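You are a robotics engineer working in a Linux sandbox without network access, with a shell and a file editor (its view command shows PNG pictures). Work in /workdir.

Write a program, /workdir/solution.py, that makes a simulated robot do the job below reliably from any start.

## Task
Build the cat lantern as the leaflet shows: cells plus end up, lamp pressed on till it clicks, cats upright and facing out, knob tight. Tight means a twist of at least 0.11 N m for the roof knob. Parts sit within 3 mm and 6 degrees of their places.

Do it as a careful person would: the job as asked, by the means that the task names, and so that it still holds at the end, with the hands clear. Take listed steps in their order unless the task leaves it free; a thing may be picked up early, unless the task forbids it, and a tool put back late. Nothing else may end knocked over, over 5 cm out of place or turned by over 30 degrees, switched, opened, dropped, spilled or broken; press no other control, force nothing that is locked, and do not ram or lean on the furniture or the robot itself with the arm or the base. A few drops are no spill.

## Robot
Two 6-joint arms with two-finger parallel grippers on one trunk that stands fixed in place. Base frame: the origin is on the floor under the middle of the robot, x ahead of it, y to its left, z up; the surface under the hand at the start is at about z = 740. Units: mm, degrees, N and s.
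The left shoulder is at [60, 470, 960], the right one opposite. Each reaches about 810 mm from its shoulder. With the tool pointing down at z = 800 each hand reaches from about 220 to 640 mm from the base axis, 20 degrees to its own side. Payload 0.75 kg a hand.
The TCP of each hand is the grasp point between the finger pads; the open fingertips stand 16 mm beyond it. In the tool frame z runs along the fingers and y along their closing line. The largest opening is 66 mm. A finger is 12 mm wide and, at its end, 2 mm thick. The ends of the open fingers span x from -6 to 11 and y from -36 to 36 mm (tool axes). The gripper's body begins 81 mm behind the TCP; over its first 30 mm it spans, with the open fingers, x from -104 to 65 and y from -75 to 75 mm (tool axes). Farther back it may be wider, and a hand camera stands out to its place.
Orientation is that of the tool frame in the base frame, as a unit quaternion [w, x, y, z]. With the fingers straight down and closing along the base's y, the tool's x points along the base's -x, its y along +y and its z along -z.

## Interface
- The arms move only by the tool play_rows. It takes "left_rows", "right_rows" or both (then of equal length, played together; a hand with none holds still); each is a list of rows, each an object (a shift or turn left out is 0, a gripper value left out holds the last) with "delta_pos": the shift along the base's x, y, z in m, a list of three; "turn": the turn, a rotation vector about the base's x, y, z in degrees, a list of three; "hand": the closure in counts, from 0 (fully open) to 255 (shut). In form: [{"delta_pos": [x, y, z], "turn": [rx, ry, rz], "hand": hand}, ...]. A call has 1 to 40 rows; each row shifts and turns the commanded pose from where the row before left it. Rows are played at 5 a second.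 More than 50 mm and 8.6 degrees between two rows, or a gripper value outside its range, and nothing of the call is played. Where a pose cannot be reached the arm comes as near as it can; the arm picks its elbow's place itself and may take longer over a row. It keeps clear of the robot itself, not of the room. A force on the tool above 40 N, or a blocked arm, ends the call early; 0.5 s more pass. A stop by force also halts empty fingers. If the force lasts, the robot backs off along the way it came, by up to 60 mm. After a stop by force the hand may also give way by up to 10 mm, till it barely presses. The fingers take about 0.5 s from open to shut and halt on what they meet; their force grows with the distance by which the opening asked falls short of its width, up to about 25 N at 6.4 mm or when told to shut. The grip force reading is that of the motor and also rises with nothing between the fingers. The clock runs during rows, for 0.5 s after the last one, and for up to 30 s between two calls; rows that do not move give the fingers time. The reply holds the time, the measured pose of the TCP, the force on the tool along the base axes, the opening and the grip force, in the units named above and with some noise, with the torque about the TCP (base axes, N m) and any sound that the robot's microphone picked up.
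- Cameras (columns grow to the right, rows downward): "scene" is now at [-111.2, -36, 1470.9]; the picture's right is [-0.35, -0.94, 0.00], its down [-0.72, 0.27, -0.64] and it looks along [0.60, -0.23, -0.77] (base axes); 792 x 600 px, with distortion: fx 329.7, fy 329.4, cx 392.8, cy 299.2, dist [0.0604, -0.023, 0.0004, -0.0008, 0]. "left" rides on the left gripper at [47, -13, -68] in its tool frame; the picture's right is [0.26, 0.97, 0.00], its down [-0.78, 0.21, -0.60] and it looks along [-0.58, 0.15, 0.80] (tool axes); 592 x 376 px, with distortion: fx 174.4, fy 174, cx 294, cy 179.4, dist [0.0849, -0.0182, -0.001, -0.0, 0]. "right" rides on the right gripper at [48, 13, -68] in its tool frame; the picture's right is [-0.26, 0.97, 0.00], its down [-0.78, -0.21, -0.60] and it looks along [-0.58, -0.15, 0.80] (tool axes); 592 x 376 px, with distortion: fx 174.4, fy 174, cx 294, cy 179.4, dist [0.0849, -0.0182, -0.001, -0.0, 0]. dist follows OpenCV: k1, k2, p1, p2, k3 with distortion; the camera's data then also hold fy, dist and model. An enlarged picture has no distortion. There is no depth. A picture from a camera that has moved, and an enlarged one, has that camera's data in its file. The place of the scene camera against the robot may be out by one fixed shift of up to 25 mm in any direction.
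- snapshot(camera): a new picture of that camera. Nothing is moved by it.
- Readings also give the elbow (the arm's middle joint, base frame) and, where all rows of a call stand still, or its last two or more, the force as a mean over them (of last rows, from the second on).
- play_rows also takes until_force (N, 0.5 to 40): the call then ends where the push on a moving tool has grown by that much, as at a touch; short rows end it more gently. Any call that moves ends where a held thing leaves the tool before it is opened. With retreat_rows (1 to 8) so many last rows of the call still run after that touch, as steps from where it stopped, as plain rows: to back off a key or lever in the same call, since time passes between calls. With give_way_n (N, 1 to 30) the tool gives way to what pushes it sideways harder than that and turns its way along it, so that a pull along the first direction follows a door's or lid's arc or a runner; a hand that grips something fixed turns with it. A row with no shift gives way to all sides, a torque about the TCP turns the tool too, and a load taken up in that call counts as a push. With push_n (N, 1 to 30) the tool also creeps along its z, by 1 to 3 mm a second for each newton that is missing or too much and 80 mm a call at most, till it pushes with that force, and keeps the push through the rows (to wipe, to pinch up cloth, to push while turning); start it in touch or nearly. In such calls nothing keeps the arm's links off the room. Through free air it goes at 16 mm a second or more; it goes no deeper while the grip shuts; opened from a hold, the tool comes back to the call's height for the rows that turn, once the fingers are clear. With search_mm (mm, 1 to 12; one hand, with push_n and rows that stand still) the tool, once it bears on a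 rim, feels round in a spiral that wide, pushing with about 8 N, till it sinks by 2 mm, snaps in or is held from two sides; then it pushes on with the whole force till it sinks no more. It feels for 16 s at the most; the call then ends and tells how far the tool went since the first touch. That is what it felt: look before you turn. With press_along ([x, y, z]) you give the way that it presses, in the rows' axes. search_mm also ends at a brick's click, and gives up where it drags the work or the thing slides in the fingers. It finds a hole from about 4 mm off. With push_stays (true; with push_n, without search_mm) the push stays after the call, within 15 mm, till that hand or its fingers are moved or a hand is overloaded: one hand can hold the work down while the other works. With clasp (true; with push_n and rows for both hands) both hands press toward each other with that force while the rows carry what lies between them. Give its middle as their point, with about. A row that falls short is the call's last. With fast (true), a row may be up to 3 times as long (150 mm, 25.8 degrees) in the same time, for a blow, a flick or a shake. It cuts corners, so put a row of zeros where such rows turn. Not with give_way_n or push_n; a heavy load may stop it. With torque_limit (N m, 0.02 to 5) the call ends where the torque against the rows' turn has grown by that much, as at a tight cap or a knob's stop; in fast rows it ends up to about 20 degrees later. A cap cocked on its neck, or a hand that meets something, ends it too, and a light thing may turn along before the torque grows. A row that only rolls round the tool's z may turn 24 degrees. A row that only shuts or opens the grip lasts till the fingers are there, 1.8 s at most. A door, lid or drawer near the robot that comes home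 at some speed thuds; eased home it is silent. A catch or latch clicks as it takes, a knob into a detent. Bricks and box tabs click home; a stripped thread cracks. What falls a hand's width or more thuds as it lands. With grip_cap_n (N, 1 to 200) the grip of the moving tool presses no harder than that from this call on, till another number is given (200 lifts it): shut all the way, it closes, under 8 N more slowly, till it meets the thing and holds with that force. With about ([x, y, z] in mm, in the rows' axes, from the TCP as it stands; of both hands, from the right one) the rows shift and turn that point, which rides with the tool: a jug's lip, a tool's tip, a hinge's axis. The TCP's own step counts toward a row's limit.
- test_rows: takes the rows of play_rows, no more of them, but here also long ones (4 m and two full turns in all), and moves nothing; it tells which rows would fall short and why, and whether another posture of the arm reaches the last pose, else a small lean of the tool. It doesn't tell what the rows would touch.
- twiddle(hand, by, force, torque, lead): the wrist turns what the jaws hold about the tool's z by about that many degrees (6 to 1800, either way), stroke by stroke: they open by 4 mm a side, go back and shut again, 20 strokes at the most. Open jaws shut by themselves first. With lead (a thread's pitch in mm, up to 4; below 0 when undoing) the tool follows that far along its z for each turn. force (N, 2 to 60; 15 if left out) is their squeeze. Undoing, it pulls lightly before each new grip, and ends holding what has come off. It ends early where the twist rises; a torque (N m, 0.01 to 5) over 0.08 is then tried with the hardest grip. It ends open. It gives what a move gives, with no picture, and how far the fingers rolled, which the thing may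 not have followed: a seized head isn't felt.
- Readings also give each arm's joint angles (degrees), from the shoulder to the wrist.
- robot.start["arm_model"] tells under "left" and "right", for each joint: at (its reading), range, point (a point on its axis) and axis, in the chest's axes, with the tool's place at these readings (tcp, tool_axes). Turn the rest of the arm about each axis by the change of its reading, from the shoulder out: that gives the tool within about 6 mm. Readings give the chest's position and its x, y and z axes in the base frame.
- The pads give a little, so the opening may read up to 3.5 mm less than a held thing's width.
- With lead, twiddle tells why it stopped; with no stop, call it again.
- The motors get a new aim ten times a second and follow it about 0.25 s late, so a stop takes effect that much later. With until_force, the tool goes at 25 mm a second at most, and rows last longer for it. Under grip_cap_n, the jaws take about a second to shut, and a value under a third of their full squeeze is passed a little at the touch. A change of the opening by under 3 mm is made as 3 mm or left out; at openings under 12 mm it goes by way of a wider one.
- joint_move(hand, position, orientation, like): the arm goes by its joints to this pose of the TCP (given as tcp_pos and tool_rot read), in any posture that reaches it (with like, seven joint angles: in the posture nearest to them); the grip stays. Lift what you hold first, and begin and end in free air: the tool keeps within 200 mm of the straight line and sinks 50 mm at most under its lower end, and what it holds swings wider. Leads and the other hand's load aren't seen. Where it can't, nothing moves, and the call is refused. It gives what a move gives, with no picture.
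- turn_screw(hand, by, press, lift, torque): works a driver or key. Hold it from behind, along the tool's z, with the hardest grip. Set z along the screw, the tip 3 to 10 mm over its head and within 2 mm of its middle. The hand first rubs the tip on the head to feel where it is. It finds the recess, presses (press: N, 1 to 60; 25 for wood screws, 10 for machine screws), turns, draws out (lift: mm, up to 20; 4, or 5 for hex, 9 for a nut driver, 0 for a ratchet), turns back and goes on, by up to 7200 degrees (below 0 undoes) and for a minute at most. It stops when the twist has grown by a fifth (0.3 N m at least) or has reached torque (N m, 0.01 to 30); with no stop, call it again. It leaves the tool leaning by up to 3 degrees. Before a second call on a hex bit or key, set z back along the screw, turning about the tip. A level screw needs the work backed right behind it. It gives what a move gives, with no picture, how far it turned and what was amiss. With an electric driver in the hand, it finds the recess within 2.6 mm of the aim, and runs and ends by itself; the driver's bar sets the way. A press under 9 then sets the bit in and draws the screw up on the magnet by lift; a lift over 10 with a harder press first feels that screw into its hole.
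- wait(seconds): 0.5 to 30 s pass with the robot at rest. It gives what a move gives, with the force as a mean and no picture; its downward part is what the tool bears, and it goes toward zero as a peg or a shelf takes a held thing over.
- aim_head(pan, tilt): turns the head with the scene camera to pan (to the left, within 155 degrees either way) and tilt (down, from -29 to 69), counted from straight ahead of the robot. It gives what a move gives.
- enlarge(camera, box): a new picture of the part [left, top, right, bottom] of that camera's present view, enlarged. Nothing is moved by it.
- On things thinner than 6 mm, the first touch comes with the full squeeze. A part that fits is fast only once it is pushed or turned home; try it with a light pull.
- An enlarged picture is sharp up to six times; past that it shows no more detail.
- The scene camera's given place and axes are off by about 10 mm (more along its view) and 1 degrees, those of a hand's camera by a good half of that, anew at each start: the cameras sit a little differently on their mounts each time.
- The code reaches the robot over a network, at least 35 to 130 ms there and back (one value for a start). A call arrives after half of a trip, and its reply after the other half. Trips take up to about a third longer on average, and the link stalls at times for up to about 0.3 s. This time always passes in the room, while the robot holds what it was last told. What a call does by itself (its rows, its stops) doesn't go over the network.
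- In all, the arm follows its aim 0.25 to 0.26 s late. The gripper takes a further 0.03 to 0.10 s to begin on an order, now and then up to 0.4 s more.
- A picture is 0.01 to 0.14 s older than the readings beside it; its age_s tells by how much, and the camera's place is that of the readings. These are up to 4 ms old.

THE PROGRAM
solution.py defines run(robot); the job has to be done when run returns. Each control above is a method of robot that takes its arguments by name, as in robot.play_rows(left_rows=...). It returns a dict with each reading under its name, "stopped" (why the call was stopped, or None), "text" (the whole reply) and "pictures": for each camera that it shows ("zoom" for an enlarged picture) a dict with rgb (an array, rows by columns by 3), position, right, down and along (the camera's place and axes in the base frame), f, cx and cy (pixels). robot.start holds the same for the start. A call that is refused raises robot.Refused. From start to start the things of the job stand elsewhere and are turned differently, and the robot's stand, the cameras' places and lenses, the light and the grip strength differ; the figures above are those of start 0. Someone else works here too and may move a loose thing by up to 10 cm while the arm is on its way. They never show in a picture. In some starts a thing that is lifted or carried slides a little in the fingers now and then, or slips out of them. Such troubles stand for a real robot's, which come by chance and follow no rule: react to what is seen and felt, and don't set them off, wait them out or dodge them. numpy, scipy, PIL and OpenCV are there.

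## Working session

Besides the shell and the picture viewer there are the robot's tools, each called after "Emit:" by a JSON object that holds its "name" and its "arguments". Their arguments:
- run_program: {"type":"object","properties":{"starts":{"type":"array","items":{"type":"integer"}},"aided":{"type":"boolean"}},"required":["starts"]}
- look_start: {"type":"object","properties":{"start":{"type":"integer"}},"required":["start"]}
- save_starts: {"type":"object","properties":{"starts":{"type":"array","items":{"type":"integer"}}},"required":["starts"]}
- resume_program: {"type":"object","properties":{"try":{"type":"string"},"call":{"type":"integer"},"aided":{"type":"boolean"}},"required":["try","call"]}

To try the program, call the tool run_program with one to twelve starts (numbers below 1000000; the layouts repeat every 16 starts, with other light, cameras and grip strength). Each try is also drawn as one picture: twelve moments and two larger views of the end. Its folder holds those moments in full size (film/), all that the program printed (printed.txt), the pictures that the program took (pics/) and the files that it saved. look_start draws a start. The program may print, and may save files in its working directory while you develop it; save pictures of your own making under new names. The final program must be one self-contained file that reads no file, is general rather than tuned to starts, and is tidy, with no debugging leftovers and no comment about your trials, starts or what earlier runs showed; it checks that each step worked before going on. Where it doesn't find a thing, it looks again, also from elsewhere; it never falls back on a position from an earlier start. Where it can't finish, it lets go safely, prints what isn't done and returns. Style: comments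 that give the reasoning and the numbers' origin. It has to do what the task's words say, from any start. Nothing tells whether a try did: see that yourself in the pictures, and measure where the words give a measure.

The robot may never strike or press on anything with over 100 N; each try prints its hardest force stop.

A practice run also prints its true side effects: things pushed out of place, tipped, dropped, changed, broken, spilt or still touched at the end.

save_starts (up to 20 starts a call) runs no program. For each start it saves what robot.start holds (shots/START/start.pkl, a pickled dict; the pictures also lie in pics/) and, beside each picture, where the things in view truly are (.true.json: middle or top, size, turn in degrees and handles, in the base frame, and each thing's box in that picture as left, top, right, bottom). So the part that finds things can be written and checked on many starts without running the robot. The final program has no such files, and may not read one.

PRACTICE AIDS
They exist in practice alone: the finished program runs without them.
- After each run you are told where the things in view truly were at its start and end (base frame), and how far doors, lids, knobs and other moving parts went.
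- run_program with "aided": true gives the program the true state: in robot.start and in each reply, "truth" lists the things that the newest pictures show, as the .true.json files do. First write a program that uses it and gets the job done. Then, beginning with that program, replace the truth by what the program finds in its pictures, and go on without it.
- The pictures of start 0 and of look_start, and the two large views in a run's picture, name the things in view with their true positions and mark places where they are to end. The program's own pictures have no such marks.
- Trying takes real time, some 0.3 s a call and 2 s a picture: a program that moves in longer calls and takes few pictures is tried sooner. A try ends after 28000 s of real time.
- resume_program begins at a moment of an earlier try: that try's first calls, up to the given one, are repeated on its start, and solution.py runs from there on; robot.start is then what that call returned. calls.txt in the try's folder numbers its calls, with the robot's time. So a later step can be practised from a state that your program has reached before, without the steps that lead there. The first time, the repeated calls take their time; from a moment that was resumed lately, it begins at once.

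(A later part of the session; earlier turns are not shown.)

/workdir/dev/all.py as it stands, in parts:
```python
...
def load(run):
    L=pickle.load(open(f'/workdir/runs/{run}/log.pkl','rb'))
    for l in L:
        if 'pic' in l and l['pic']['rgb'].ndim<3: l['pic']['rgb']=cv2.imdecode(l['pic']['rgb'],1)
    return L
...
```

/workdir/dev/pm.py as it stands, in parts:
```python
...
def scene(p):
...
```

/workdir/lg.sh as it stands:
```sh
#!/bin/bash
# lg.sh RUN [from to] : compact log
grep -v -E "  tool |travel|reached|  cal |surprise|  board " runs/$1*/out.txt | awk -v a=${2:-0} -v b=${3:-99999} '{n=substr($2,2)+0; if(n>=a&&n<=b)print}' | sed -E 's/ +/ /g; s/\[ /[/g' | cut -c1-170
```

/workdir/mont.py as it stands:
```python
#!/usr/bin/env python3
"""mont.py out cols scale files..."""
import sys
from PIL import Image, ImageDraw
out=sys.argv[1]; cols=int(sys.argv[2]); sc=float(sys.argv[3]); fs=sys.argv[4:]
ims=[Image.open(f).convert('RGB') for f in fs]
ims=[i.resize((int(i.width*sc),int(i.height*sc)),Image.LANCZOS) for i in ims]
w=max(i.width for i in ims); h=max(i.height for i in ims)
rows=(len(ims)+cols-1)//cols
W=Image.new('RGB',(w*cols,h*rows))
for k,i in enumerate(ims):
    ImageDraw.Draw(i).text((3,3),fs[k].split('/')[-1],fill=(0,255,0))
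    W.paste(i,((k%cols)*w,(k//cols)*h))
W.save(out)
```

View /workdir/pics/m.png

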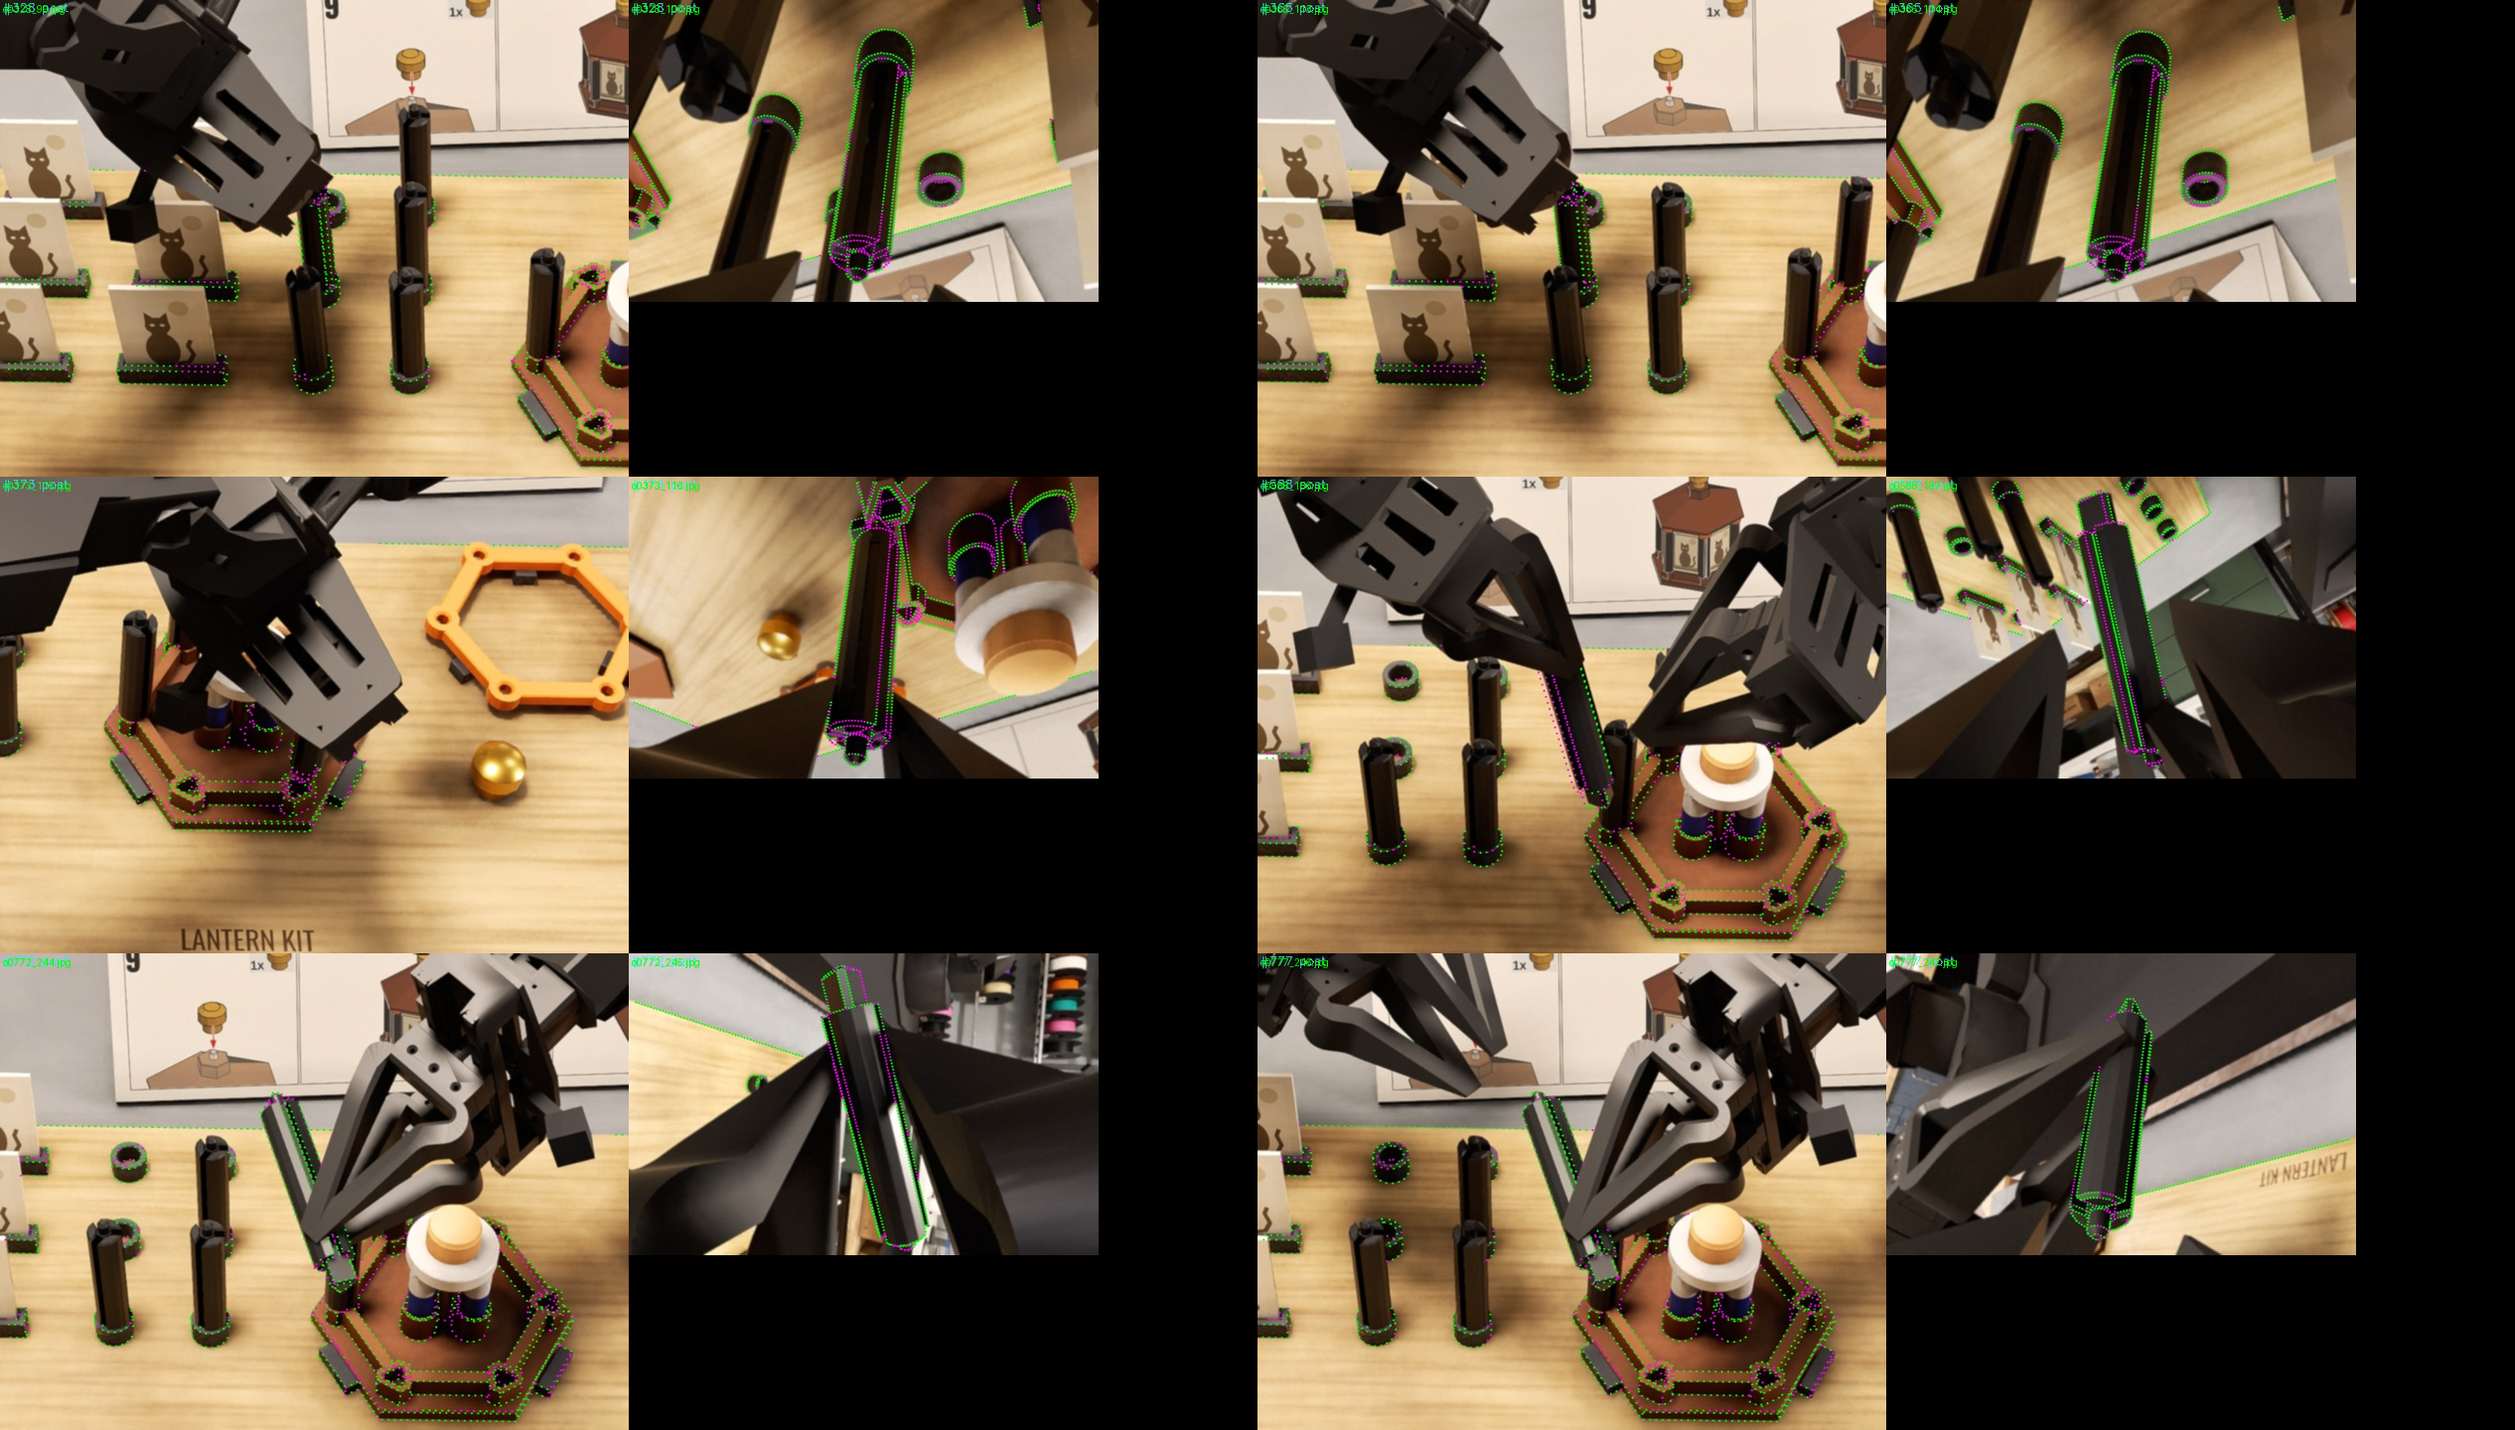

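```bash
cd /workdir && for d in runs/020_start*; do echo -n "${d#runs/020_start}: "; grep -A8 "CHOSE post" $d/out.txt | grep -E "measure post" | sed -E 's/ +/ /g; s/\[ /[/g' | sed -E 's/.*\)\] \[([^]]*)\].*/[\1]/' | tr '\n' ' '; echo; done; ./lg.sh 019_start51 | grep -E "CHOSE post|SEATED post|TROUBLE|gripped post|NARROW|stop" | head -30
```

```text
64: [0.69 0.64] [0.6 0.56 0.53 0.61] [0.66 0.6 ] [0.65 0.6 ] [0.61 0.56] [0.83] [0.81 0.76] 
65: [0.72 0.68] [0.61 0.69] [0.78 0.71] [0.76 0.71] [0.79 0.73] [0.69 0.63] 
66: [0.76 0.71] [0.74 0.69] [0.62 0.57] [0.74 0.7 ] [0.61 0.56] [0.82] [0.64 0.58] [0.63 0.58] 
67: [0.65 0.59] [0.59 0.53 0.32 0.48 0.52] [0.8 0.75] [0.66 0.61] [0.65 0.6 ] [0.63 0.58] 
68: [0.82] [0.84] [0.84] [0.67 0.63] [0.8 0.77] [0.61 0.54] 
71: [0.66 0.62] [0.77 0.72] [0.66 0.6 ] [0.78 0.73] [0.76 0.7 ] [0.67 0.62] 
72: [0.66 0.6 ] [0.79 0.76] [0.85] [0.81 0.76] [0.81 0.76] [0.6 0.55] [0.79 0.73] 
74: [0.56 0.52 0.52 0.29 0.46] [0.64 0.6 ] [0.62 0.58] [0.8 0.75] [0.67 0.63] [0.62 0.57] 
75: [0.82] [0.72 0.67] [0.72 0.67] [0.71 0.65] [0.79 0.74] [0.62 0.57] [0.86] 
76: [0.61 0.55] [0.66 0.61] [0.8 0.75] [0.53 0.49 0.37 0.42 0.34] [0.61 0.57] [0.62 0.57] 
77: [0.8 0.74] [0.76 0.7 ] [0.76 0.71] [0.69 0.64] [0.78 0.72] [0.63 0.58] [0.75 0.71] 
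79: [0.57 0.53 0.5 0.51 0.4 ] [0.7 0.65] [0.68 0.64] [0.82 0.77] [0.58 0.53 0.42 0.44 0.41] [0.83] [0.61 0.56] 
 403.9 #267 CHOSE post [47.2 122.1 46.45] left tilt 30.00 [0. 0. 74.]
 431.1 #277 gripped post 15.60 [-0.24 -0.47 0.05 -0.01 -0.17 -0.22] [2.4 -1.9 0.5]
 452.7 #302 SEATED post [0.4 0.35 -0.6 -0. 0.1 0.02]
 452.7 #302 CHOSE post [47.2 172.1 46.45] left tilt 15.00 [0. 0. 50.]
 483.2 #326 TROUBLE the fingers did not get hold of the post
 483.2 #326 CHOSE post [102.2 172.1 46.45] left tilt 15.00 [0. 0. 74.]
 498.6 #339 gripped post 15.60 [0.04 -0.25 -0.2 -0.29 0.32 0.11] [-9.3 6.5 -1.2]
 517.9 #362 SEATED post [0.19 -0.38 -0.85 -0.34 -0.14 0.88]
 517.9 #362 CHOSE post [-7.8 122.1 46.45] right tilt 30.00 [-0. -0. 74.]
 538.2 #371 gripped post 15.60 [0.22 0.14 -0.15 -0.01 -0.04 0.24] [-2.1 -3.4 0.1]
 561.5 #396 SEATED post [-0.26 0.36 -1.18 -0.28 -0.29 0.19]
 561.5 #396 CHOSE post [-7.8 172.1 46.45] left tilt 7.00 [0. 0. 50.]
 582.4 #409 gripped post 15.60 [0.03 -0.17 0.48 -0.13 0.38 0.24] [-4.7 5.1 -1.3]
 651.5 #475 TROUBLE the post does not go into its seat
 729.1 #549 TROUBLE the post does not go into its seat
 804.3 #619 TROUBLE the post does not go into its seat
 891.1 #697 TROUBLE the post does not go into its seat
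 893.4 #704 TROUBLE the post cannot be made out in the hand
 953.1 #757 TROUBLE the post cannot be made out in the hand
 963.9 #764 TROUBLE the post cannot be made out in the hand
 977.2 #771 TROUBLE the post cannot be made out in the hand
1001.6 #783 gripped post 15.30 [0.28 -0.04 0.31 0.02 -0.05 0.13] [7.8 6.1 1.1]
1032.0 #805 gripped post 15.60 [0.66 0.43 -0.71 0.12 -0.07 -0.16] [-2.7 1.3 -0.5]
1035.8 #813 TROUBLE the post cannot be made out in the hand
1046.2 #820 TROUBLE the post cannot be made out in the hand
1050.7 #827 TROUBLE the post cannot be made out in the hand
1064.1 #834 TROUBLE the post cannot be made out in the hand
```

```bash
cd /workdir && ./lg.sh 020_start75 530 790 | grep -v -E "^$" | awk 'NR<45 || /TROUBLE|bring|SEATED|CHOSE|gripped/' | head -80
```

```text
 752.6 #530 measure panel [(0.95, 139), (0.85, 213)] [0.83] [0.02 -0.07 -0.15 -0.11 0.09 0.05]
 754.6 #534 measure panel [(0.94, 140), (0.94, 203)] [0.88] [-0.03 0.04 0.07 0.02 -0.02 0.03]
 764.3 #540 gripped panel 1.90 [-1.44 -0.43 -0.57 0.14 -0.39 0.78] [11.9 14.2 0.1]
 766.2 #541 bring right 5.06 8 inf inf
 773.2 #545 measure panel [(0.9, 268)] [0.85] [0.59 0.1 0.33 0.26 -0.16 0.85]
 775.8 #546 down 84.10 0 [-1.32 -0.56 1.58] [0. 1.5 -1. ]
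 775.8 #550 measure panel [(0.91, 266), (0.96, 287)] [0.9] [0.01 0.37 0.02 0.12 0.02 0.23]
 775.8 #550 line [1.17 -0.25 0. 0.18 -0.07 -0.01] 85.48
 780.1 #551 down 69.50 0 [0.96 -1.58 3.56] [1.5 3.6 1.6]
 781.9 #552 down 68.50 2 [0.17 -0.9 4.52] [-3.9 -8. 0.1]
 783.6 #553 down 67.50 3 [1.47 0.1 5.83] [-2. -5.1 1.6]
 785.7 #554 down 66.50 4 [1.63 0.27 6.75] [4.1 8.2 3.1]
 785.7 #554 BLOCKED panel
 787.7 #556 down 84.10 0 [0.13 -0.46 3.58] [3. 4.9 0. ]
 787.7 #560 measure panel [(0.9, 266), (0.97, 287)] [0.91] [0.05 -0.13 -0.01 -0.18 0. -0. ]
 787.7 #560 line [0.24 2.5 -0. 0.06 0.2 -1.16] 87.53
 790.0 #561 down 84.10 0 [-0.87 -1.87 1.82] [1.7 3.8 -1.5]
 790.0 #565 measure panel [(0.9, 266), (0.94, 286)] [0.9] [-0.01 0.08 -0.04 0.03 0.01 0.02]
 790.0 #565 line [1.01 2.96 -0. 0.23 -0.08 -1.75] 85.82
 792.4 #566 down 84.10 0 [-1.19 -0.51 0.02] [3.5 6.7 -1.8]
 792.4 #570 measure panel [(0.91, 266), (0.96, 285)] [0.91] [-0.01 0.07 0.06 0.06 -0.02 0.09]
 792.4 #570 line [0.87 -0.37 -0. 0.32 -0.31 -0.25] 84.18
 796.6 #571 down 69.50 0 [-1.28 0.9 4.78] [-4.6 -10. -0.6]
 798.8 #572 down 68.50 2 [0.69 0.05 4.33] [3.9 6.6 1.5]
 800.5 #573 down 67.50 3 [0.89 -0.52 5.33] [-0.3 -3.6 1.8]
 802.7 #574 down 66.50 4 [1.75 -0.08 6.46] [2.8 6.1 2.8]
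 802.7 #574 BLOCKED panel
 804.7 #576 down 84.10 0 [-1.1 -1.54 0.67] [1.1 5.9 -2.2]
 804.7 #580 measure panel [(0.89, 267), (0.96, 286)] [0.9] [0.06 -0.06 0. -0.05 -0.05 0.07]
 804.7 #580 line [1.23 0.55 -0. -0.07 -0.37 -0.09] 84.77
 808.7 #581 down 69.50 0 [1.1 -0.46 3.43] [1.2 1.3 1.1]
 810.5 #582 down 68.50 2 [1.13 -0.02 4.34] [2.1 6.3 1.8]
 812.2 #583 down 67.50 3 [1.22 0.25 5.25] [0.1 0.2 2.1]
 814.4 #584 down 66.50 4 [1.34 0.26 6.25] [2.5 4.7 2. ]
 814.4 #584 BLOCKED panel
 816.4 #586 down 84.10 0 [-1.31 -1.18 -0.03] [-0.7 -1.4 -2.8]
 816.4 #590 measure panel [(0.9, 267), (0.94, 288)] [0.91] [0.03 -0.1 -0.02 -0.24 0.05 -0.03]
 816.4 #590 line [2.51 -0.49 0. -0.13 -0.23 -0.51] 83.88
 818.7 #591 down 84.10 0 [-0.07 -0.57 2.12] [2.1 4.9 -0.6]
 818.7 #595 measure panel [(0.9, 266), (0.96, 286)] [0.92] [-0.03 -0.02 0.02 0.12 -0.01 -0.01]
 818.7 #595 line [0.15 -0.23 -0. 0.4 0.01 -0.16] 86.53
 822.9 #596 down 69.50 0 [-0.82 0.4 3.34] [-4.2 -7.5 -0.5]
 824.7 #597 down 68.50 2 [0.34 -0.04 4.57] [-3.9 -8. 0.5]
 826.4 #598 down 67.50 3 [1.37 0.21 5.48] [-3.2 -5.1 1.5]
 831.0 #601 TROUBLE the panel does not go into its seat
 831.0 #601 bring right 9.04 8 inf 14.28
 921.8 #676 TROUBLE the panel does not go into its seat
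 921.8 #676 bring right 13.25 16 inf 14.26
1015.1 #751 TROUBLE the panel does not go into its seat
1015.1 #751 bring right 16.86 8 inf 14.28
1041.3 #765 gripped panel 1.90 [-0.25 -0.2 -0.33 0.04 -0.16 0.19] [0.8 -0.7 1. ]
1050.7 #771 bring left inf 0 inf 7.65
1071.0 #788 gripped panel 1.90 [-0.04 0.31 -0.35 -0.19 -0.27 0.1 ] [-2.4 -1.9 -0.3]
```

```bash
cd /workdir && ls runs/020_start75 | grep -E "^o0(570|595|6[0-9][0-9]|7[0-9][0-9]|8[01][0-9])" | tr '\n' ' '; ./lg.sh 020_start75 601 830 | grep -E " line |down 66.5|SEATED|bring" | head -70
```

```text
o0570_194.jpg o0570_195.jpg o0570_196.jpg o0595_203.jpg o0595_204.jpg o0595_205.jpg o0605_206.jpg o0605_207.jpg o0610_208.jpg o0610_209.jpg o0610_210.jpg o0620_211.jpg o0620_212.jpg o0620_213.jpg o0630_214.jpg o0630_215.jpg o0630_216.jpg o0640_217.jpg o0640_218.jpg o0640_219.jpg o0650_220.jpg o0650_221.jpg o0650_222.jpg o0660_223.jpg o0660_224.jpg o0660_225.jpg o0670_226.jpg o0670_227.jpg o0670_228.jpg o0680_229.jpg o0680_230.jpg o0685_231.jpg o0685_232.jpg o0685_233.jpg o0695_234.jpg o0695_235.jpg o0695_236.jpg o0705_237.jpg o0705_238.jpg o0705_239.jpg o0715_240.jpg o0715_241.jpg o0715_242.jpg o0725_243.jpg o0725_244.jpg o0725_245.jpg o0735_246.jpg o0735_247.jpg o0735_248.jpg o0745_249.jpg o0745_250.jpg o0745_251.jpg o0755_252.jpg o0755_253.jpg o0760_254.jpg o0760_255.jpg o0770_256.jpg o0770_257.jpg o0775_258.jpg o0775_259.jpg o0780_260.jpg o0780_261.jpg o0784_262.jpg o0784_263.jpg o0793_264.jpg o0793_265.jpg o0798_266.jpg o0798_267.jpg o0803_268.jpg o0803_269.jpg o0803_270.jpg o0813_271.jpg o0813_272.jpg o0813_273.jpg o0818_274.jpg o0818_275.jpg o0818_276.jpg  831.0 #601 bring right 9.04 8 inf 14.28
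 839.2 #610 line [0.25 0.03 -0. 0.12 -0.17 0.17] 86.17
 849.3 #614 down 66.50 4 [0.55 1.17 6.7 ] [-3.3 -5. 1.5]
 851.3 #620 line [0.77 -0.28 0. -0.15 -0.16 -0.12] 84.33
 860.9 #624 down 66.50 4 [1.79 0.41 6.37] [5.4 11.3 4.8]
 862.9 #630 line [0.1 1.37 0. 0.15 0.1 -0.6 ] 84.27
 872.4 #634 down 66.50 4 [0.8 -0.05 6.54] [-4.7 -8. 1.9]
 874.6 #640 line [1.55 0.22 0. -0.02 -0.14 0.03] 84.65
 884.3 #644 down 66.50 4 [1.1 0.53 6.53] [2.3 6. 3.5]
 886.3 #650 line [1.91 0.21 -0. -0.03 -0.3 -0.47] 84.08
 896.1 #654 down 66.50 4 [1.05 0.03 6.67] [-3.8 -6.1 0.5]
 898.1 #660 line [1.7 0.15 -0. -0.06 -0.43 -0.05] 82.08
 907.5 #664 down 66.50 4 [0.55 -0.04 6.46] [3. 5.2 5.2]
 909.5 #670 line [1.2 -0.02 -0. -0.13 -0.14 -0.51] 83.74
 919.3 #674 down 66.50 4 [0.47 0.72 6.51] [1.8 0.2 1.1]
 921.8 #676 bring right 13.25 16 inf 14.26
 930.0 #685 line [0.67 -0.14 -0. 1.02 -0.55 0.5 ] 83.99
 940.0 #689 down 66.50 4 [1.47 -0.17 7.25] [-5.8 -11.7 -0.4]
 942.0 #695 line [-0.2 0.89 0. 0.35 -0.32 -0.15] 82.52
 951.9 #699 down 66.50 4 [1.94 0.51 7.55] [-5.7 -12.4 0.6]
 953.8 #705 line [0.67 -0.85 -0. 0.17 -0.53 -0. ] 83.64
 963.9 #709 down 66.50 4 [1.7 0.67 7.32] [2.1 3.8 3.1]
 965.9 #715 line [0.6 1.12 0. 0.3 -0.22 -0.45] 84.20
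 976.2 #719 down 66.50 4 [1.22 -0.33 7.25] [0.7 1.9 3. ]
 978.2 #725 line [1.35 -1.93 -0. -0.15 -0.18 0.18] 82.91
 988.1 #729 down 66.50 4 [2.03 -0.59 7.54] [5.3 9.8 3.5]
 990.1 #735 line [1.31 -1.46 0. -0.28 -0.32 -1.06] 85.08
1000.4 #739 down 66.50 4 [0.56 -0.29 6.89] [-1.1 -1.4 2. ]
1002.5 #745 line [1.05 1.34 0. -0.02 -0.3 -0.57] 84.84
1012.7 #749 down 66.50 4 [0.1 -0.98 7.04] [2.7 5.6 2. ]
1015.1 #751 bring right 16.86 8 inf 14.28
1050.7 #771 bring left inf 0 inf 7.65
1080.2 #794 bring right 0.94 0 inf inf
1089.7 #803 line [1.25 -1.09 -0. -0.28 -0.2 0.56] 84.66
1099.2 #807 down 66.50 4 [1.28 0.71 6.05] [-0.8 -0.8 4. ]
1101.2 #813 line [1.93 -2.04 0. -0.32 -0.32 0.9 ] 81.58
1103.7 #818 line [2.86 -3.34 -0. -0.05 -0.18 1.84] 83.15
1106.2 #823 line [-0.26 -2.06 0. -0.01 0.03 0.11] 86.31
1112.2 #829 line [-0.44 -0.03 -0. -0.02 -0.03 0.11] 67.23
```

```bash
cd /workdir && python mont.py pics/m.png 3 0.85 runs/020_start75/o0595_20{3,4,5}.jpg runs/020_start75/o0725_24{3,4,5}.jpg runs/020_start75/o0803_2{68,69,70}.jpg; cat src/45_hand.py
```

```text
# ---------------------------------------------------------------- an arm

SAG = np.array([0, 0.13, 0.17, 0.8, 0.8, 0.8])       # degrees that a joint gives per N m
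PLAY = np.array([0.12, 0.14, 0.1, 0.18, 0.2, 0.17])  # degrees that friction leaves it behind its command,
DRAG = np.array([0, 0.09, 0.08, 0.1, 0.1, 0.1])      # and how many more per N m
WOBBLE = spread(0.6, 0.18)                           # how far any move strays from its aim, by chance
WIDEST = 66.0
# What is unknown of an arm at first: the zeros of its joints, its shoulder's place against the
# board (as far as the scene camera is off) and its camera's place on the hand.
DOUBT = np.array([0.6, 0.6, 0.6, 2.5, 2.5, 2.5, 15, 15, 5, 0.3, 0.3, 1.5, 5, 5, 5, 0.6, 0.6, 0.6])
SCATTER = spread(0.4, 0.15)                          # what a calibrated arm is still off by


def quaternion_pose(position, q):
    return pose(position, Rotation.from_quat(np.roll(q, -1)).as_matrix())


def camera_pose(picture):
    axes = np.array([picture['right'], picture['down'], picture['along']]).T
    return pose(picture['position'], Rotation.from_matrix(axes).as_matrix())


class Arm:
    """An arm, its calibration against the board, and moves that allow for its soft joints."""

    def __init__(self, robot, side):
        self.robot, self.side = robot, side
        self.sign = 1 if side == 'left' else -1
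        self.shoulder = at(60, 470 * self.sign, 960)
        self.stand = self.shoulder
        self.errors, self.doubt, self.sightings = np.zeros(18), np.diag(DOUBT ** 2), []
        self.local = np.eye(4)
        self.cap, self.sounds, self.goal, self.shunned = 200, [], None, []
        self.tool = Frame(np.eye(4))
        self.lens = inv(self.reading(robot.start)) @ camera_pose(robot.start['pictures'][side])
        self.camera = Frame(self.lens, parent=self.tool)
        self.fingers = [Frame(np.eye(4), parent=self.tool, shape=shape) for shape in FINGERS]
        self.forearm = Frame(np.eye(4), shape=LOWER_ARM)
        self.body = [*self.fingers, Frame(np.eye(4), parent=self.tool, shape=PALMS[side]), self.forearm]
        self.read(robot.start)
        # For each joint an offset and factors on its sag and its play; then how far off self.sent may be.
        self.habits = np.repeat([0.0, 1, 1], 6)
        self.habit_doubt = np.diag(np.repeat([0.04, 0.15, 0.2, 0], 6) ** 2)
        self.lose_track()

    def reading(self, reply):
        return quaternion_pose(reply[self.side + '_tcp_pos'], reply[self.side + '_tool_rot'])

    def read(self, reply):
        """Takes the readings.  Joint angles and tool pose are both rounded, so they are averaged."""
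        q = np.delete(reply[self.side + '_joint angles'], 2) * np.array([-self.sign, 1, 1] * 2)
        q[5] *= -self.sign
        T, told = chain(q)[0], inv(self.shoulder) @ self.reading(reply)
        J = leverage(q, T[:3, 3])
        miss = np.r_[told[:3, 3] - T[:3, 3], turn_of(told @ inv(T))]
        self.q = q + np.linalg.solve(J.T @ J + 2 * np.eye(6), J.T @ miss)
        self.width = reply[self.side + '_gripper_width']
        self.twist = -np.dot(reply[self.side + '_torque'], self.reading(reply)[:3, 2])
        self.sounds += [reply['heard']] if reply.get('heard') else []
        #dbg self.force = np.array(reply[self.side + '_ft_force'])
        self.update()

    def update(self):
        self.tool.T = self.tool_at(self.q)
        self.camera.T = nudged(self.lens, self.errors[12:])
        for finger, way in zip(self.fingers, (1, -1)):
            finger.T = at(y=way * self.width / 2)
        self.forearm.T = self.tool.T @ self.wrist(self.q)

    def wrist(self, q):
        """The forearm's end in the tool's frame."""
        q = q + self.errors[:6]
        return pose(-HAND * Z, about(2, -q[..., 5]) @ about(1, -q[..., 4]))

    def base(self):
        return self.local @ nudged(self.stand, self.errors[6:12])

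    def tool_at(self, q):
        """Where the tool truly is, in the board's frame, at these joint readings."""
        return self.base() @ chain(q + self.errors[:6])[0]

    def joints(self, T):
        return joints_for(inv(self.base()) @ T) - self.errors[:6]

    def camera_at(self, q):
        """The camera's pose at these readings, and how it changes with each of the errors."""
        T = chain(q + self.errors[:6])[0] @ nudged(self.lens, self.errors[12:])
        J = np.kron(np.eye(2), T[:3, :3].T) @ leverage(q + self.errors[:6], T[:3, 3])
        return nudged(self.stand, self.errors[6:12]) @ T, np.c_[J, transfer(T), np.eye(6)]

    def tool_doubt(self):
        J = transfer(inv(self.camera.T)) @ self.camera_at(self.q)[1]
        return J @ self.doubt @ J.T + SCATTER

    def calibrate(self):
        """Adds the tool's pose as just measured, and finds the errors that explain all such poses."""
        J = transfer(self.camera.T)
        self.sightings.append((self.q, self.camera.place(), np.linalg.inv(J @ (self.tool.cov + SCATTER) @ J.T)))
        for _ in range(3):
            information, pull = np.diag(DOUBT ** -2), -self.errors / DOUBT ** 2
            for q, seen, weight in self.sightings:
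                T, J = self.camera_at(q)
                miss = change_of(T, seen)
                weight = weight / (1 + miss @ weight @ miss / 12)
                information, pull = information + J.T @ weight @ J, pull + J.T @ weight @ miss
            self.doubt = np.linalg.inv(information)
            self.errors = self.errors + self.doubt @ pull
        self.local = np.eye(4)
        self.update()

    def shift(self, motion):
        """Carries all that is known of the arm's place along with a motion against the board."""
        self.stand, self.local = motion @ self.stand, np.eye(4)
        self.sightings = [(q, motion @ seen, weight) for q, seen, weight in self.sightings]
        self.update()

    def anchor(self, seen):
        """Makes the readings agree, in postures near this one, with the camera's pose as seen."""
        self.update()
        self.local = nudged(np.eye(4), change_of(np.eye(4), seen @ inv(self.camera.place()) @ self.local))
        self.update()

    def lag(self, q, way, push=0 * Z):
        """The matrix that gives, from the habits, how far each joint stays behind its command.

        way is the sign of each joint's motion, and push the force (N) that the tool is to exert.
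        """
        load = weight_on_joints(q) + leverage(q, chain(q)[0][:3, 3])[:3].T @ push / -(1000 * RAD)
        return np.hstack([np.eye(6), np.diag(-SAG * load), np.diag(way * (PLAY + DRAG * np.abs(load)))])

    def command_for(self, q, push=0):
        """The commanded pose that keeps the arm at rest at these readings, pushing down by so many newtons."""
        return chain(q + self.lag(q, 0, -Z * push) @ self.habits)[0]

    def lose_track(self):
        """Guesses the commanded pose anew, after the robot has changed it by itself."""
        self.sent = self.command_for(self.q)
        self.habit_doubt[18:], self.habit_doubt[:, 18:] = 0, 0
        self.habit_doubt[18:, 18:] = spread(8, 0.5)

    def learn(self, command, way):
        """A Kalman filter's step: the joints that were sliding at a move's end show their lag."""
        sliding = np.abs(way) > 0.9
        J = leverage(self.q, chain(self.q)[0][:3, 3])
        back = np.linalg.solve(J.T @ J + 0.01 * np.eye(6), J.T)
        H = np.hstack([self.lag(self.q, way), back])[sliding]
        miss = (command - self.q)[sliding] - H[:, :18] @ self.habits
        noise = (back @ WOBBLE @ back.T + 0.07 ** 2 * np.eye(6))[np.ix_(sliding, sliding)]
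        self.habit_doubt[:6, :6] += 0.01 ** 2 * np.eye(6)
        surprise = miss @ np.linalg.solve(H @ self.habit_doubt @ H.T + noise, miss)
        #dbg if surprise>15: dbg('   surprise',self.side,surprise,miss,sliding*1)
        if surprise > 40:
            self.habit_doubt[18:, 18:] += spread(3, 0.3)
        gain = self.habit_doubt @ H.T @ np.linalg.inv(H @ self.habit_doubt @ H.T + noise)
        step = gain @ miss
        self.habits += step[:18]
        self.sent = pose(self.sent[:3, 3] - step[18:21], turn(-step[21:]) @ self.sent[:3, :3])
        self.habit_doubt -= gain @ H @ self.habit_doubt

    def follow(self, path, free=True, push=0, **stops):
        """Moves through these joint readings, a row for each, and returns the last reply.

        Each joint is commanded ahead by its lag, and by its share of a downward push (N): a
        command that merely lay deeper would shove sideways too, as the joints are not equally
        stiff.  The last row takes push and play back, or the joints would creep on.  Only free
        moves are learned from.
        """
        path = np.array([self.q, *path])
        last, commands = len(path) - 1, []
        forces = np.minimum(np.arange(last + 1) / min(last, 3), 1)[:, None] * -Z * push
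        aims = np.array([q + (self.lag(q, 0, f) - self.lag(q, 0)) @ self.habits for q, f in zip(path, forces)])
        for k in range(1, last + 1):
            way = np.clip((aims[min(k + 1, last)] - aims[max(k - 3, 0)]) / 0.05, -1, 1)
            commands.append(path[k] + self.lag(path[k], way, forces[k]) @ self.habits)
        reply = self.send([chain(q)[0] for q in commands + commands[-1:] * 2] + [self.command_for(path[-1])], **stops)
        if free and not reply['stopped']:
            self.learn(commands[-1], way * ((self.q - path[max(last - 3, 0)]) * way > 0.05))
        return reply

    def send(self, poses, **stops):
        """Plays rows that take the commanded pose through these poses of the shoulder's frame."""
        rows = []
        for T in poses:
            shift, swing = T[:3, 3] - self.sent[:3, 3], turn_of(T @ inv(self.sent))
            count = int(max(norm(shift) / 49, norm(swing) / 8.5)) + 1
            rows += [{'delta_pos': (shift / count / 1000).tolist(), 'turn': (swing / count).tolist()}] * count
            self.sent = T
        for start in range(0, len(rows), 40):
            reply = self.robot.play_rows(**{self.side + '_rows': rows[start:start + 40]}, **stops)
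            self.read(reply)
            if reply['stopped']:
                self.lose_track()
                break
        return reply

    def swing(self, stops, pace=1):
        """Goes by the joints through these joint readings; at pace 1 nearly as fast as rows may.

        The arm cuts corners and swings past its goal, so the rows grow shorter toward both ends.
        """
        fine = np.concatenate([[self.q], *(np.linspace(a, b, 9)[1:] for a, b in zip([self.q, *stops], stops))])
        poses = [chain(q)[0] for q in fine]
        steps = np.array([change_of(a, b) for a, b in zip(poses, poses[1:])])
        length = np.cumsum([0, *np.maximum(norm(steps[:, :3], axis=1) / 42, norm(steps[:, 3:], axis=1) / 8) + 1e-6])
        marks = [0]
        for end in length[8::8]:
            while marks[-1] < end:
                gone, left = marks[-1], length[-1] - marks[-1]
                marks.append(min(end, gone + pace * min(1, 0.2 + 0.45 * gone, 0.08 + 0.4 * left)))
        return self.follow(np.transpose([np.interp(marks[1:], length, joint) for joint in fine.T]))

    def slide(self, T, pace=15, free=True, push=0):
        """Goes straight to a tool pose, by pace mm a row."""
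        change = change_of(self.tool.T, T)
        count = int(max(norm(change[:3]) / pace, norm(change[3:]) / 4)) + 1
        shares = [*np.arange(1, count) / count, *[1 - 0.25 / count] * int(norm(change[:3]) > 6), 1]
        return self.follow([self.joints(nudged(self.tool.T, change * share)) for share in shares], free, push)

    def grip(self, width, most=200):
        """Sets the opening; 0 shuts the fingers, with their full force or with so many newtons at most."""
        counts = int(np.clip(round(255 * (1 - width / WIDEST)), 0, 255))
        cap, self.cap = {'grip_cap_n': most} if most != self.cap else {}, most
        self.read(self.robot.play_rows(**{self.side + '_rows': [{'hand': counts}]}, **cap))
```

View /workdir/pics/m.png

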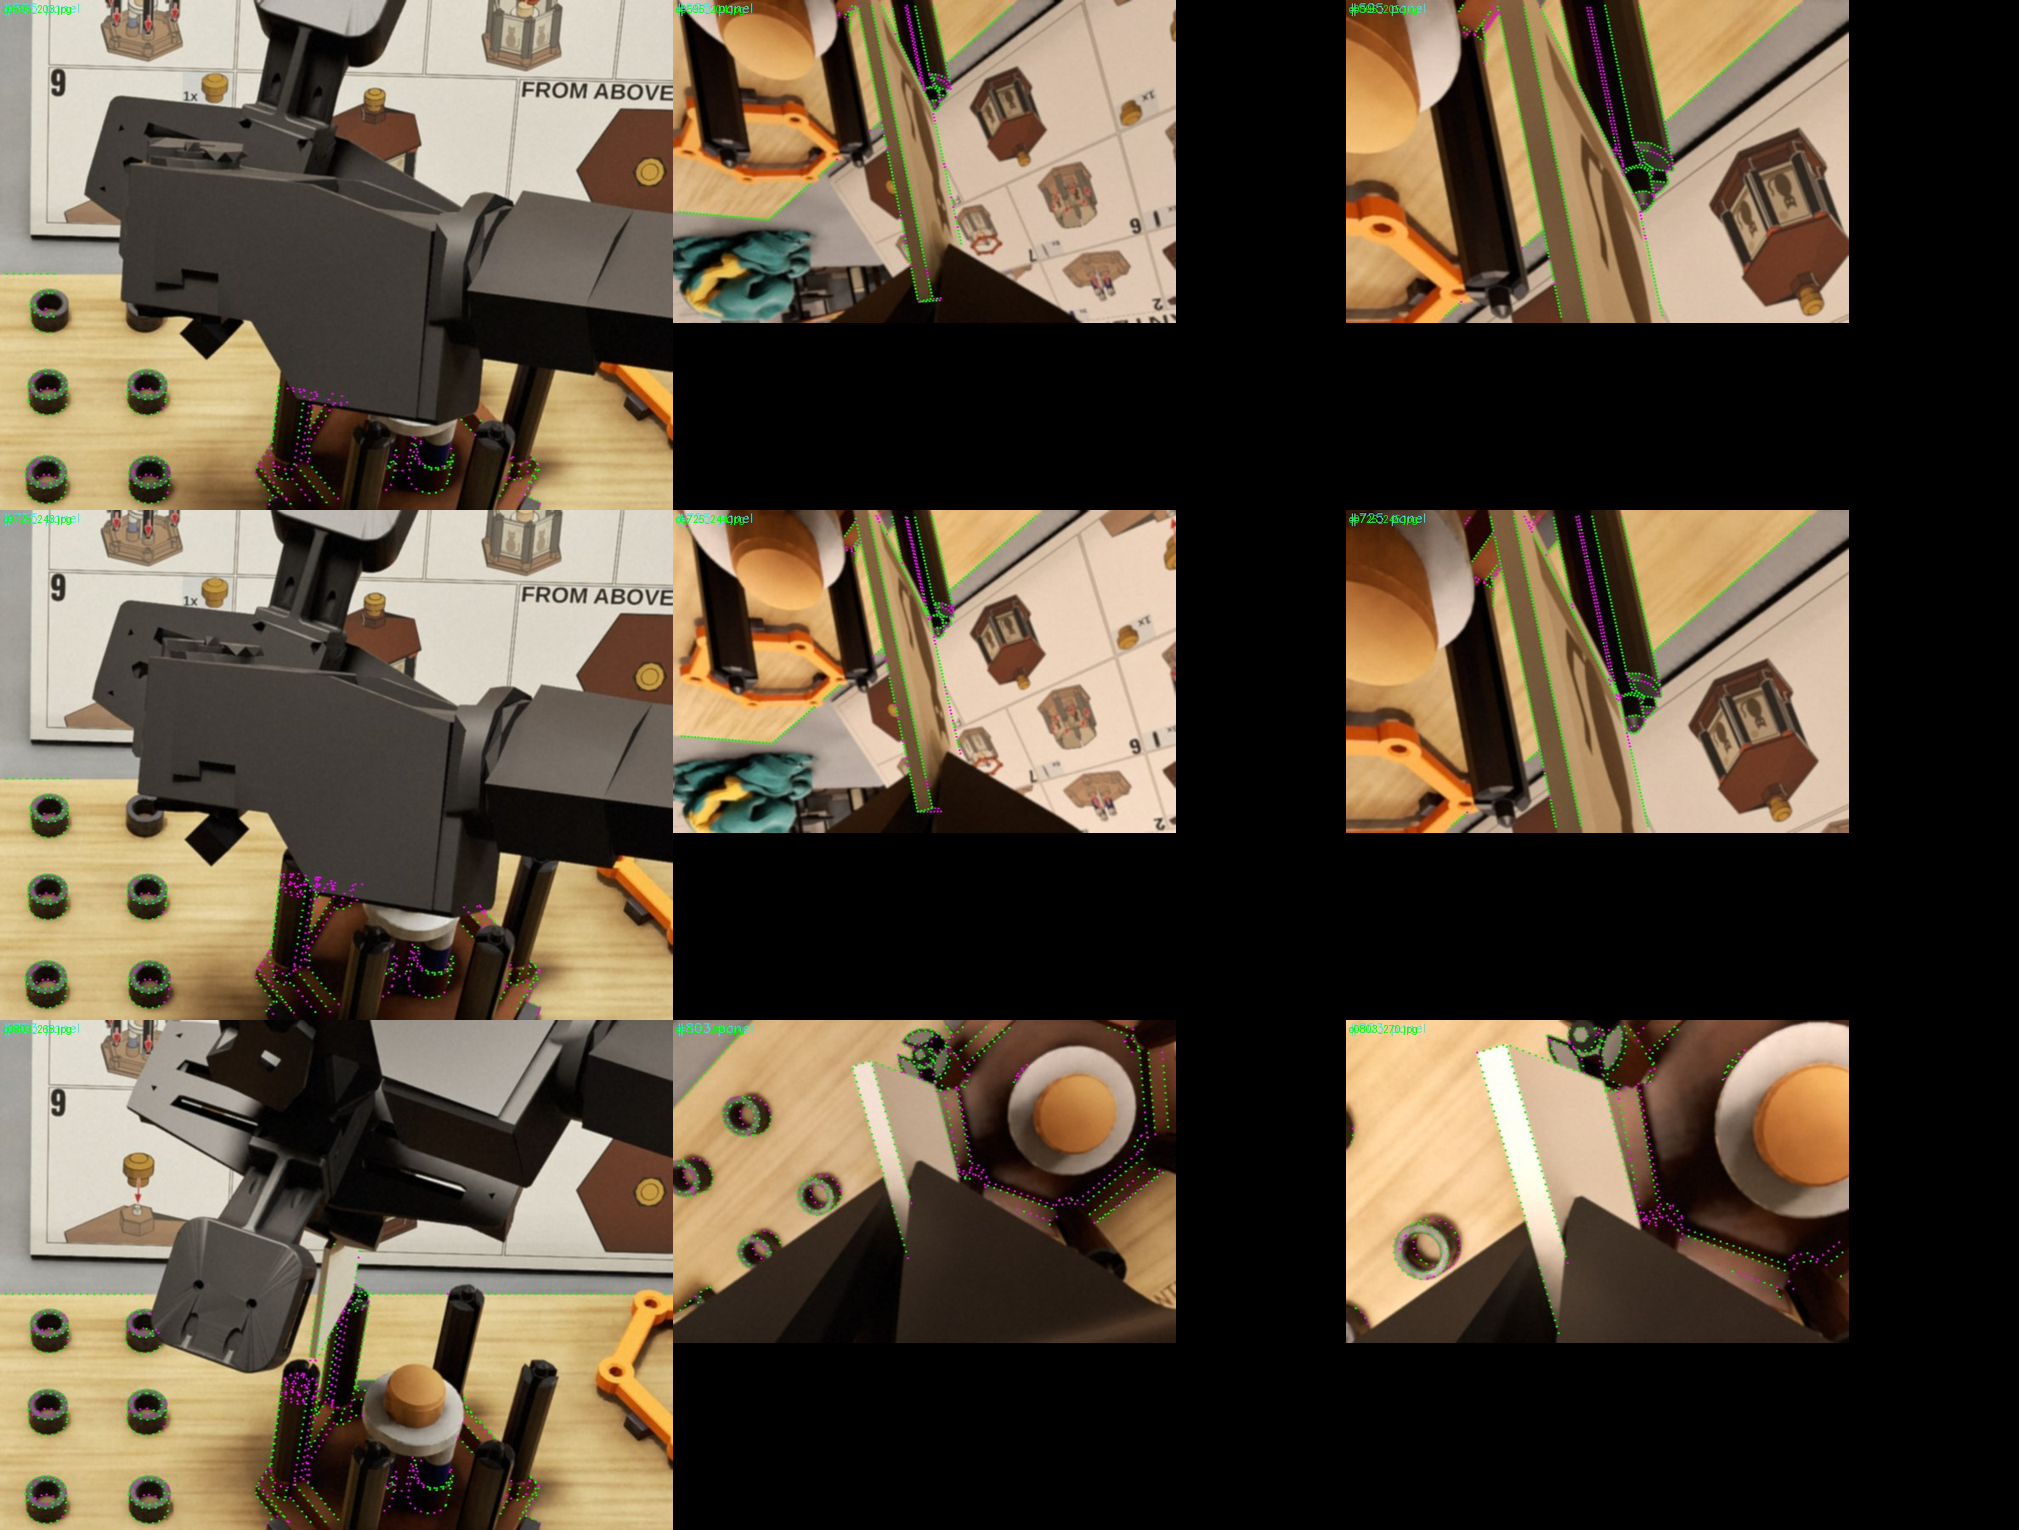

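```bash
cd /workdir && cat dev/harness.py; cat src/25_gripper.py; python - <<'E'
import json,glob
d=json.load(open(sorted(glob.glob('shots/0/pics/*scene.true.json'))[0]))
print(json.dumps(d)[:900])
E
cat runs/020_start64/printed.txt | tail -5
```

```text
# ---- dev harness (not part of the final program)
import resource, pickle, time, builtins, traceback, sys
np.set_printoptions(precision=2,suppress=True,linewidth=200)
_T0=time.time(); _LIMIT=8400
ALL=[]; _OUT=[]; _LOG=[]; _STATE={'t':0,'n':0,'pic':0}
def dbg(*a):
    _OUT.append('%6.1f #%d '%(_STATE['t'],_STATE['n'])+' '.join(('%.2f'%x if isinstance(x,(float,np.floating)) else str(x)) for x in a))
    with open('out.txt','a') as f: f.write(_OUT[-1]+'\n')
def overlay(v,things,others=(),title=''):
    im=v.smooth.copy()
    if things:
        o=Outline(v,list(things),list(others),most=1500); ok=o.agreement()
        for q,a in zip(o.pixels,ok): cv2.circle(im,tuple(np.round(q*8).astype(int)),5,(0,255,0) if a else (255,0,255),-1,cv2.LINE_AA,3)
    cv2.putText(im,title,(3,14),0,.5,(0,255,255),1)
    return im
def keep(v,things,others=(),title=''):
    _STATE['pic']+=1
    cv2.imwrite('o%04d_%d.jpg'%(_STATE['n'],_STATE['pic']),overlay(v,things,others,'#%d %s'%(_STATE['n'],title))[...,::-1],[1,88])
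class Spy:
    def __init__(s,r):
        s._r=r; s.start=r.start; s.Refused=r.Refused; s.state=None
        if r.start.get('t',0)>0:
            s.state=STATES[min(STATES,key=lambda t:abs(t-r.start['t']))]; s.start=fat(s.state['start'])
        _LOG.append(('start',{},s.start))
    def __getattr__(s,n):
        f=getattr(s._r,n)
        def g(**k):
            if time.time()-_T0>_LIMIT: raise TimeoutError('dev limit')
            r=f(**k); _STATE['n']+=1; _STATE['t']=r.get('t',_STATE['t'])
            c={a:b for a,b in r.items() if a!='pictures'}
            c['pictures']={a:{x:y for x,y in p.items() if x!='rgb'} for a,p in r.get('pictures',{}).items()}
            _LOG.append((n,k,c))
            extra=[x for x in r['text'].split('\n') if x.split(':')[0] not in r and 'joints allow' not in x and x.strip()]
            if n not in('enlarge','snapshot') and(r.get('stopped') or extra): dbg('   reply',n,r.get('stopped'),extra)
            return r
        return g
_SAVED={}
def mark(b): dbg('  mem',resource.getrusage(0).ru_maxrss//1024); _SAVED[_STATE['n']]=dump_state(b); pickle.dump(_SAVED,open('states.pkl','wb'))
_survey=Builder.survey
def survey(self):
    if self.bench.robot.state: load_state(self.bench,self.bench.robot.state)
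    else: _survey(self)
Builder.survey=survey
_run=run
def run(robot):
    t=time.time(); c=time.process_time()
    try: _run(Spy(robot))
    except Exception: dbg(traceback.format_exc())
    finally:
        pickle.dump(_LOG,open('log.pkl','wb'))
        dbg('END real %.0f cpu %.0f'%(time.time()-t,time.process_time()-c))
        builtins.print(_OUT[-1][:100]+"".join(x[-300:] for x in _OUT if "Traceback" in x))
# ---------------------------------------------------------------- the robot and the room
# The hand is measured in the scene camera's pictures and given in the tool's frame.

def box(x0, x1, y0, y1, z0, z1):
    return loft([(slab(x0, x1, y0, y1), z0), (slab(x0, x1, y0, y1), z1)], GREY)


def finger(way):
    """A finger whose tip touches y = 0, from sections (z, x from, x to, y from, y to)."""
    sections = [(-78, -15, 21, 7, 32), (-56, -27, 25, 7.4, 33), (-42, -22.8, 20, 6, 27.7), (16, -1.6, 8.5, 0, 1.7)]
    return loft([(slab(x0, x1, *sorted((way * y0, way * y1))), z) for z, x0, x1, y0, y1 in sections], GREY)


FINGERS = [finger(1), finger(-1)]
# The rail, the wrist, the housing and its stalk on the back of the hand, and the hand's camera.
PALMS = {side: joined(box(-20, 22, -75, 75, -111, -75), box(-28, 28, -28, 28, -200, -111),
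                      box(-106, -55, -23, 23, -142, -92), box(-55, -20, -18, 18, -135, -88),
                      box(34, 66, y - 15, y + 15, -92, -60)) for side, y in (('left', -13), ('right', 13))}
LOWER_ARM = box(-42, 42, -34, 34, -300, 22)
PINCH = np.array([3.4, 0, 11])                   # the middle of the pads, 5 mm behind the tips
DECK = box(-150, 180, -620, 620, 700, 835)       # the plate that the arms stand on, in the robot's frame
# The leaflet leans back by 30.5 degrees behind the board.  The wedge holds it wherever it may stand there.
LEAFLET = loft([(slab(0.59 * z, 0.59 * z + 4, -211, 211), z) for z in np.linspace(0, 262, 19)], WHITE)
LEAFLET_REST = (180, 35, TABLE_Z + 1)
WEDGE = loft([(slab(z / 2 - 42, 200, -310, 310), z) for z in range(0, 300, 20)], WHITE)
{"time_s": 0.0, "things": [{"name": "alkaline cell", "centre": [262.0, 258.0, 779.0], "size": [14.0, 14.0, 50.0], "yaw": -111.0, "tilt": 0, "foot_top_z": [754.0, 804.0], "box": [184, 419, 204, 435]}, {"name": "alkaline cell", "centre": [338.0, 227.0, 779.0], "size": [14.0, 14.0, 50.0], "yaw": -43.0, "tilt": 0, "foot_top_z": [754.0, 804.0], "box": [201, 381, 218, 396]}, {"name": "alkaline cell", "centre": [411.0, 197.0, 779.0], "size": [14.0, 14.0, 50.0], "yaw": 80.0, "tilt": 0, "foot_top_z": [754.0, 804.0], "box": [215, 349, 226, 364]}, {"name": "lamp diffuser", "centre": [298.0, -52.0, 763.0], "size": [27.0, 27.0, 18.0], "yaw": -141.0, "tilt": 0, "foot_top_z": [754.0, 772.0], "box": [335, 359, 346, 372]}, {"name": "corner post", "centre": [382.0, 92.0, 801.0], "size": [17.0, 17.0, 90.0], "yaw": -90.0, "tilt": 0, "foot_top_z": [755.0, 846.0], "box": [260, 335, 277, 358]}, {"name": "corne
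The lantern is built.
2090.8 #1427 END real 5424 cpu 312
```

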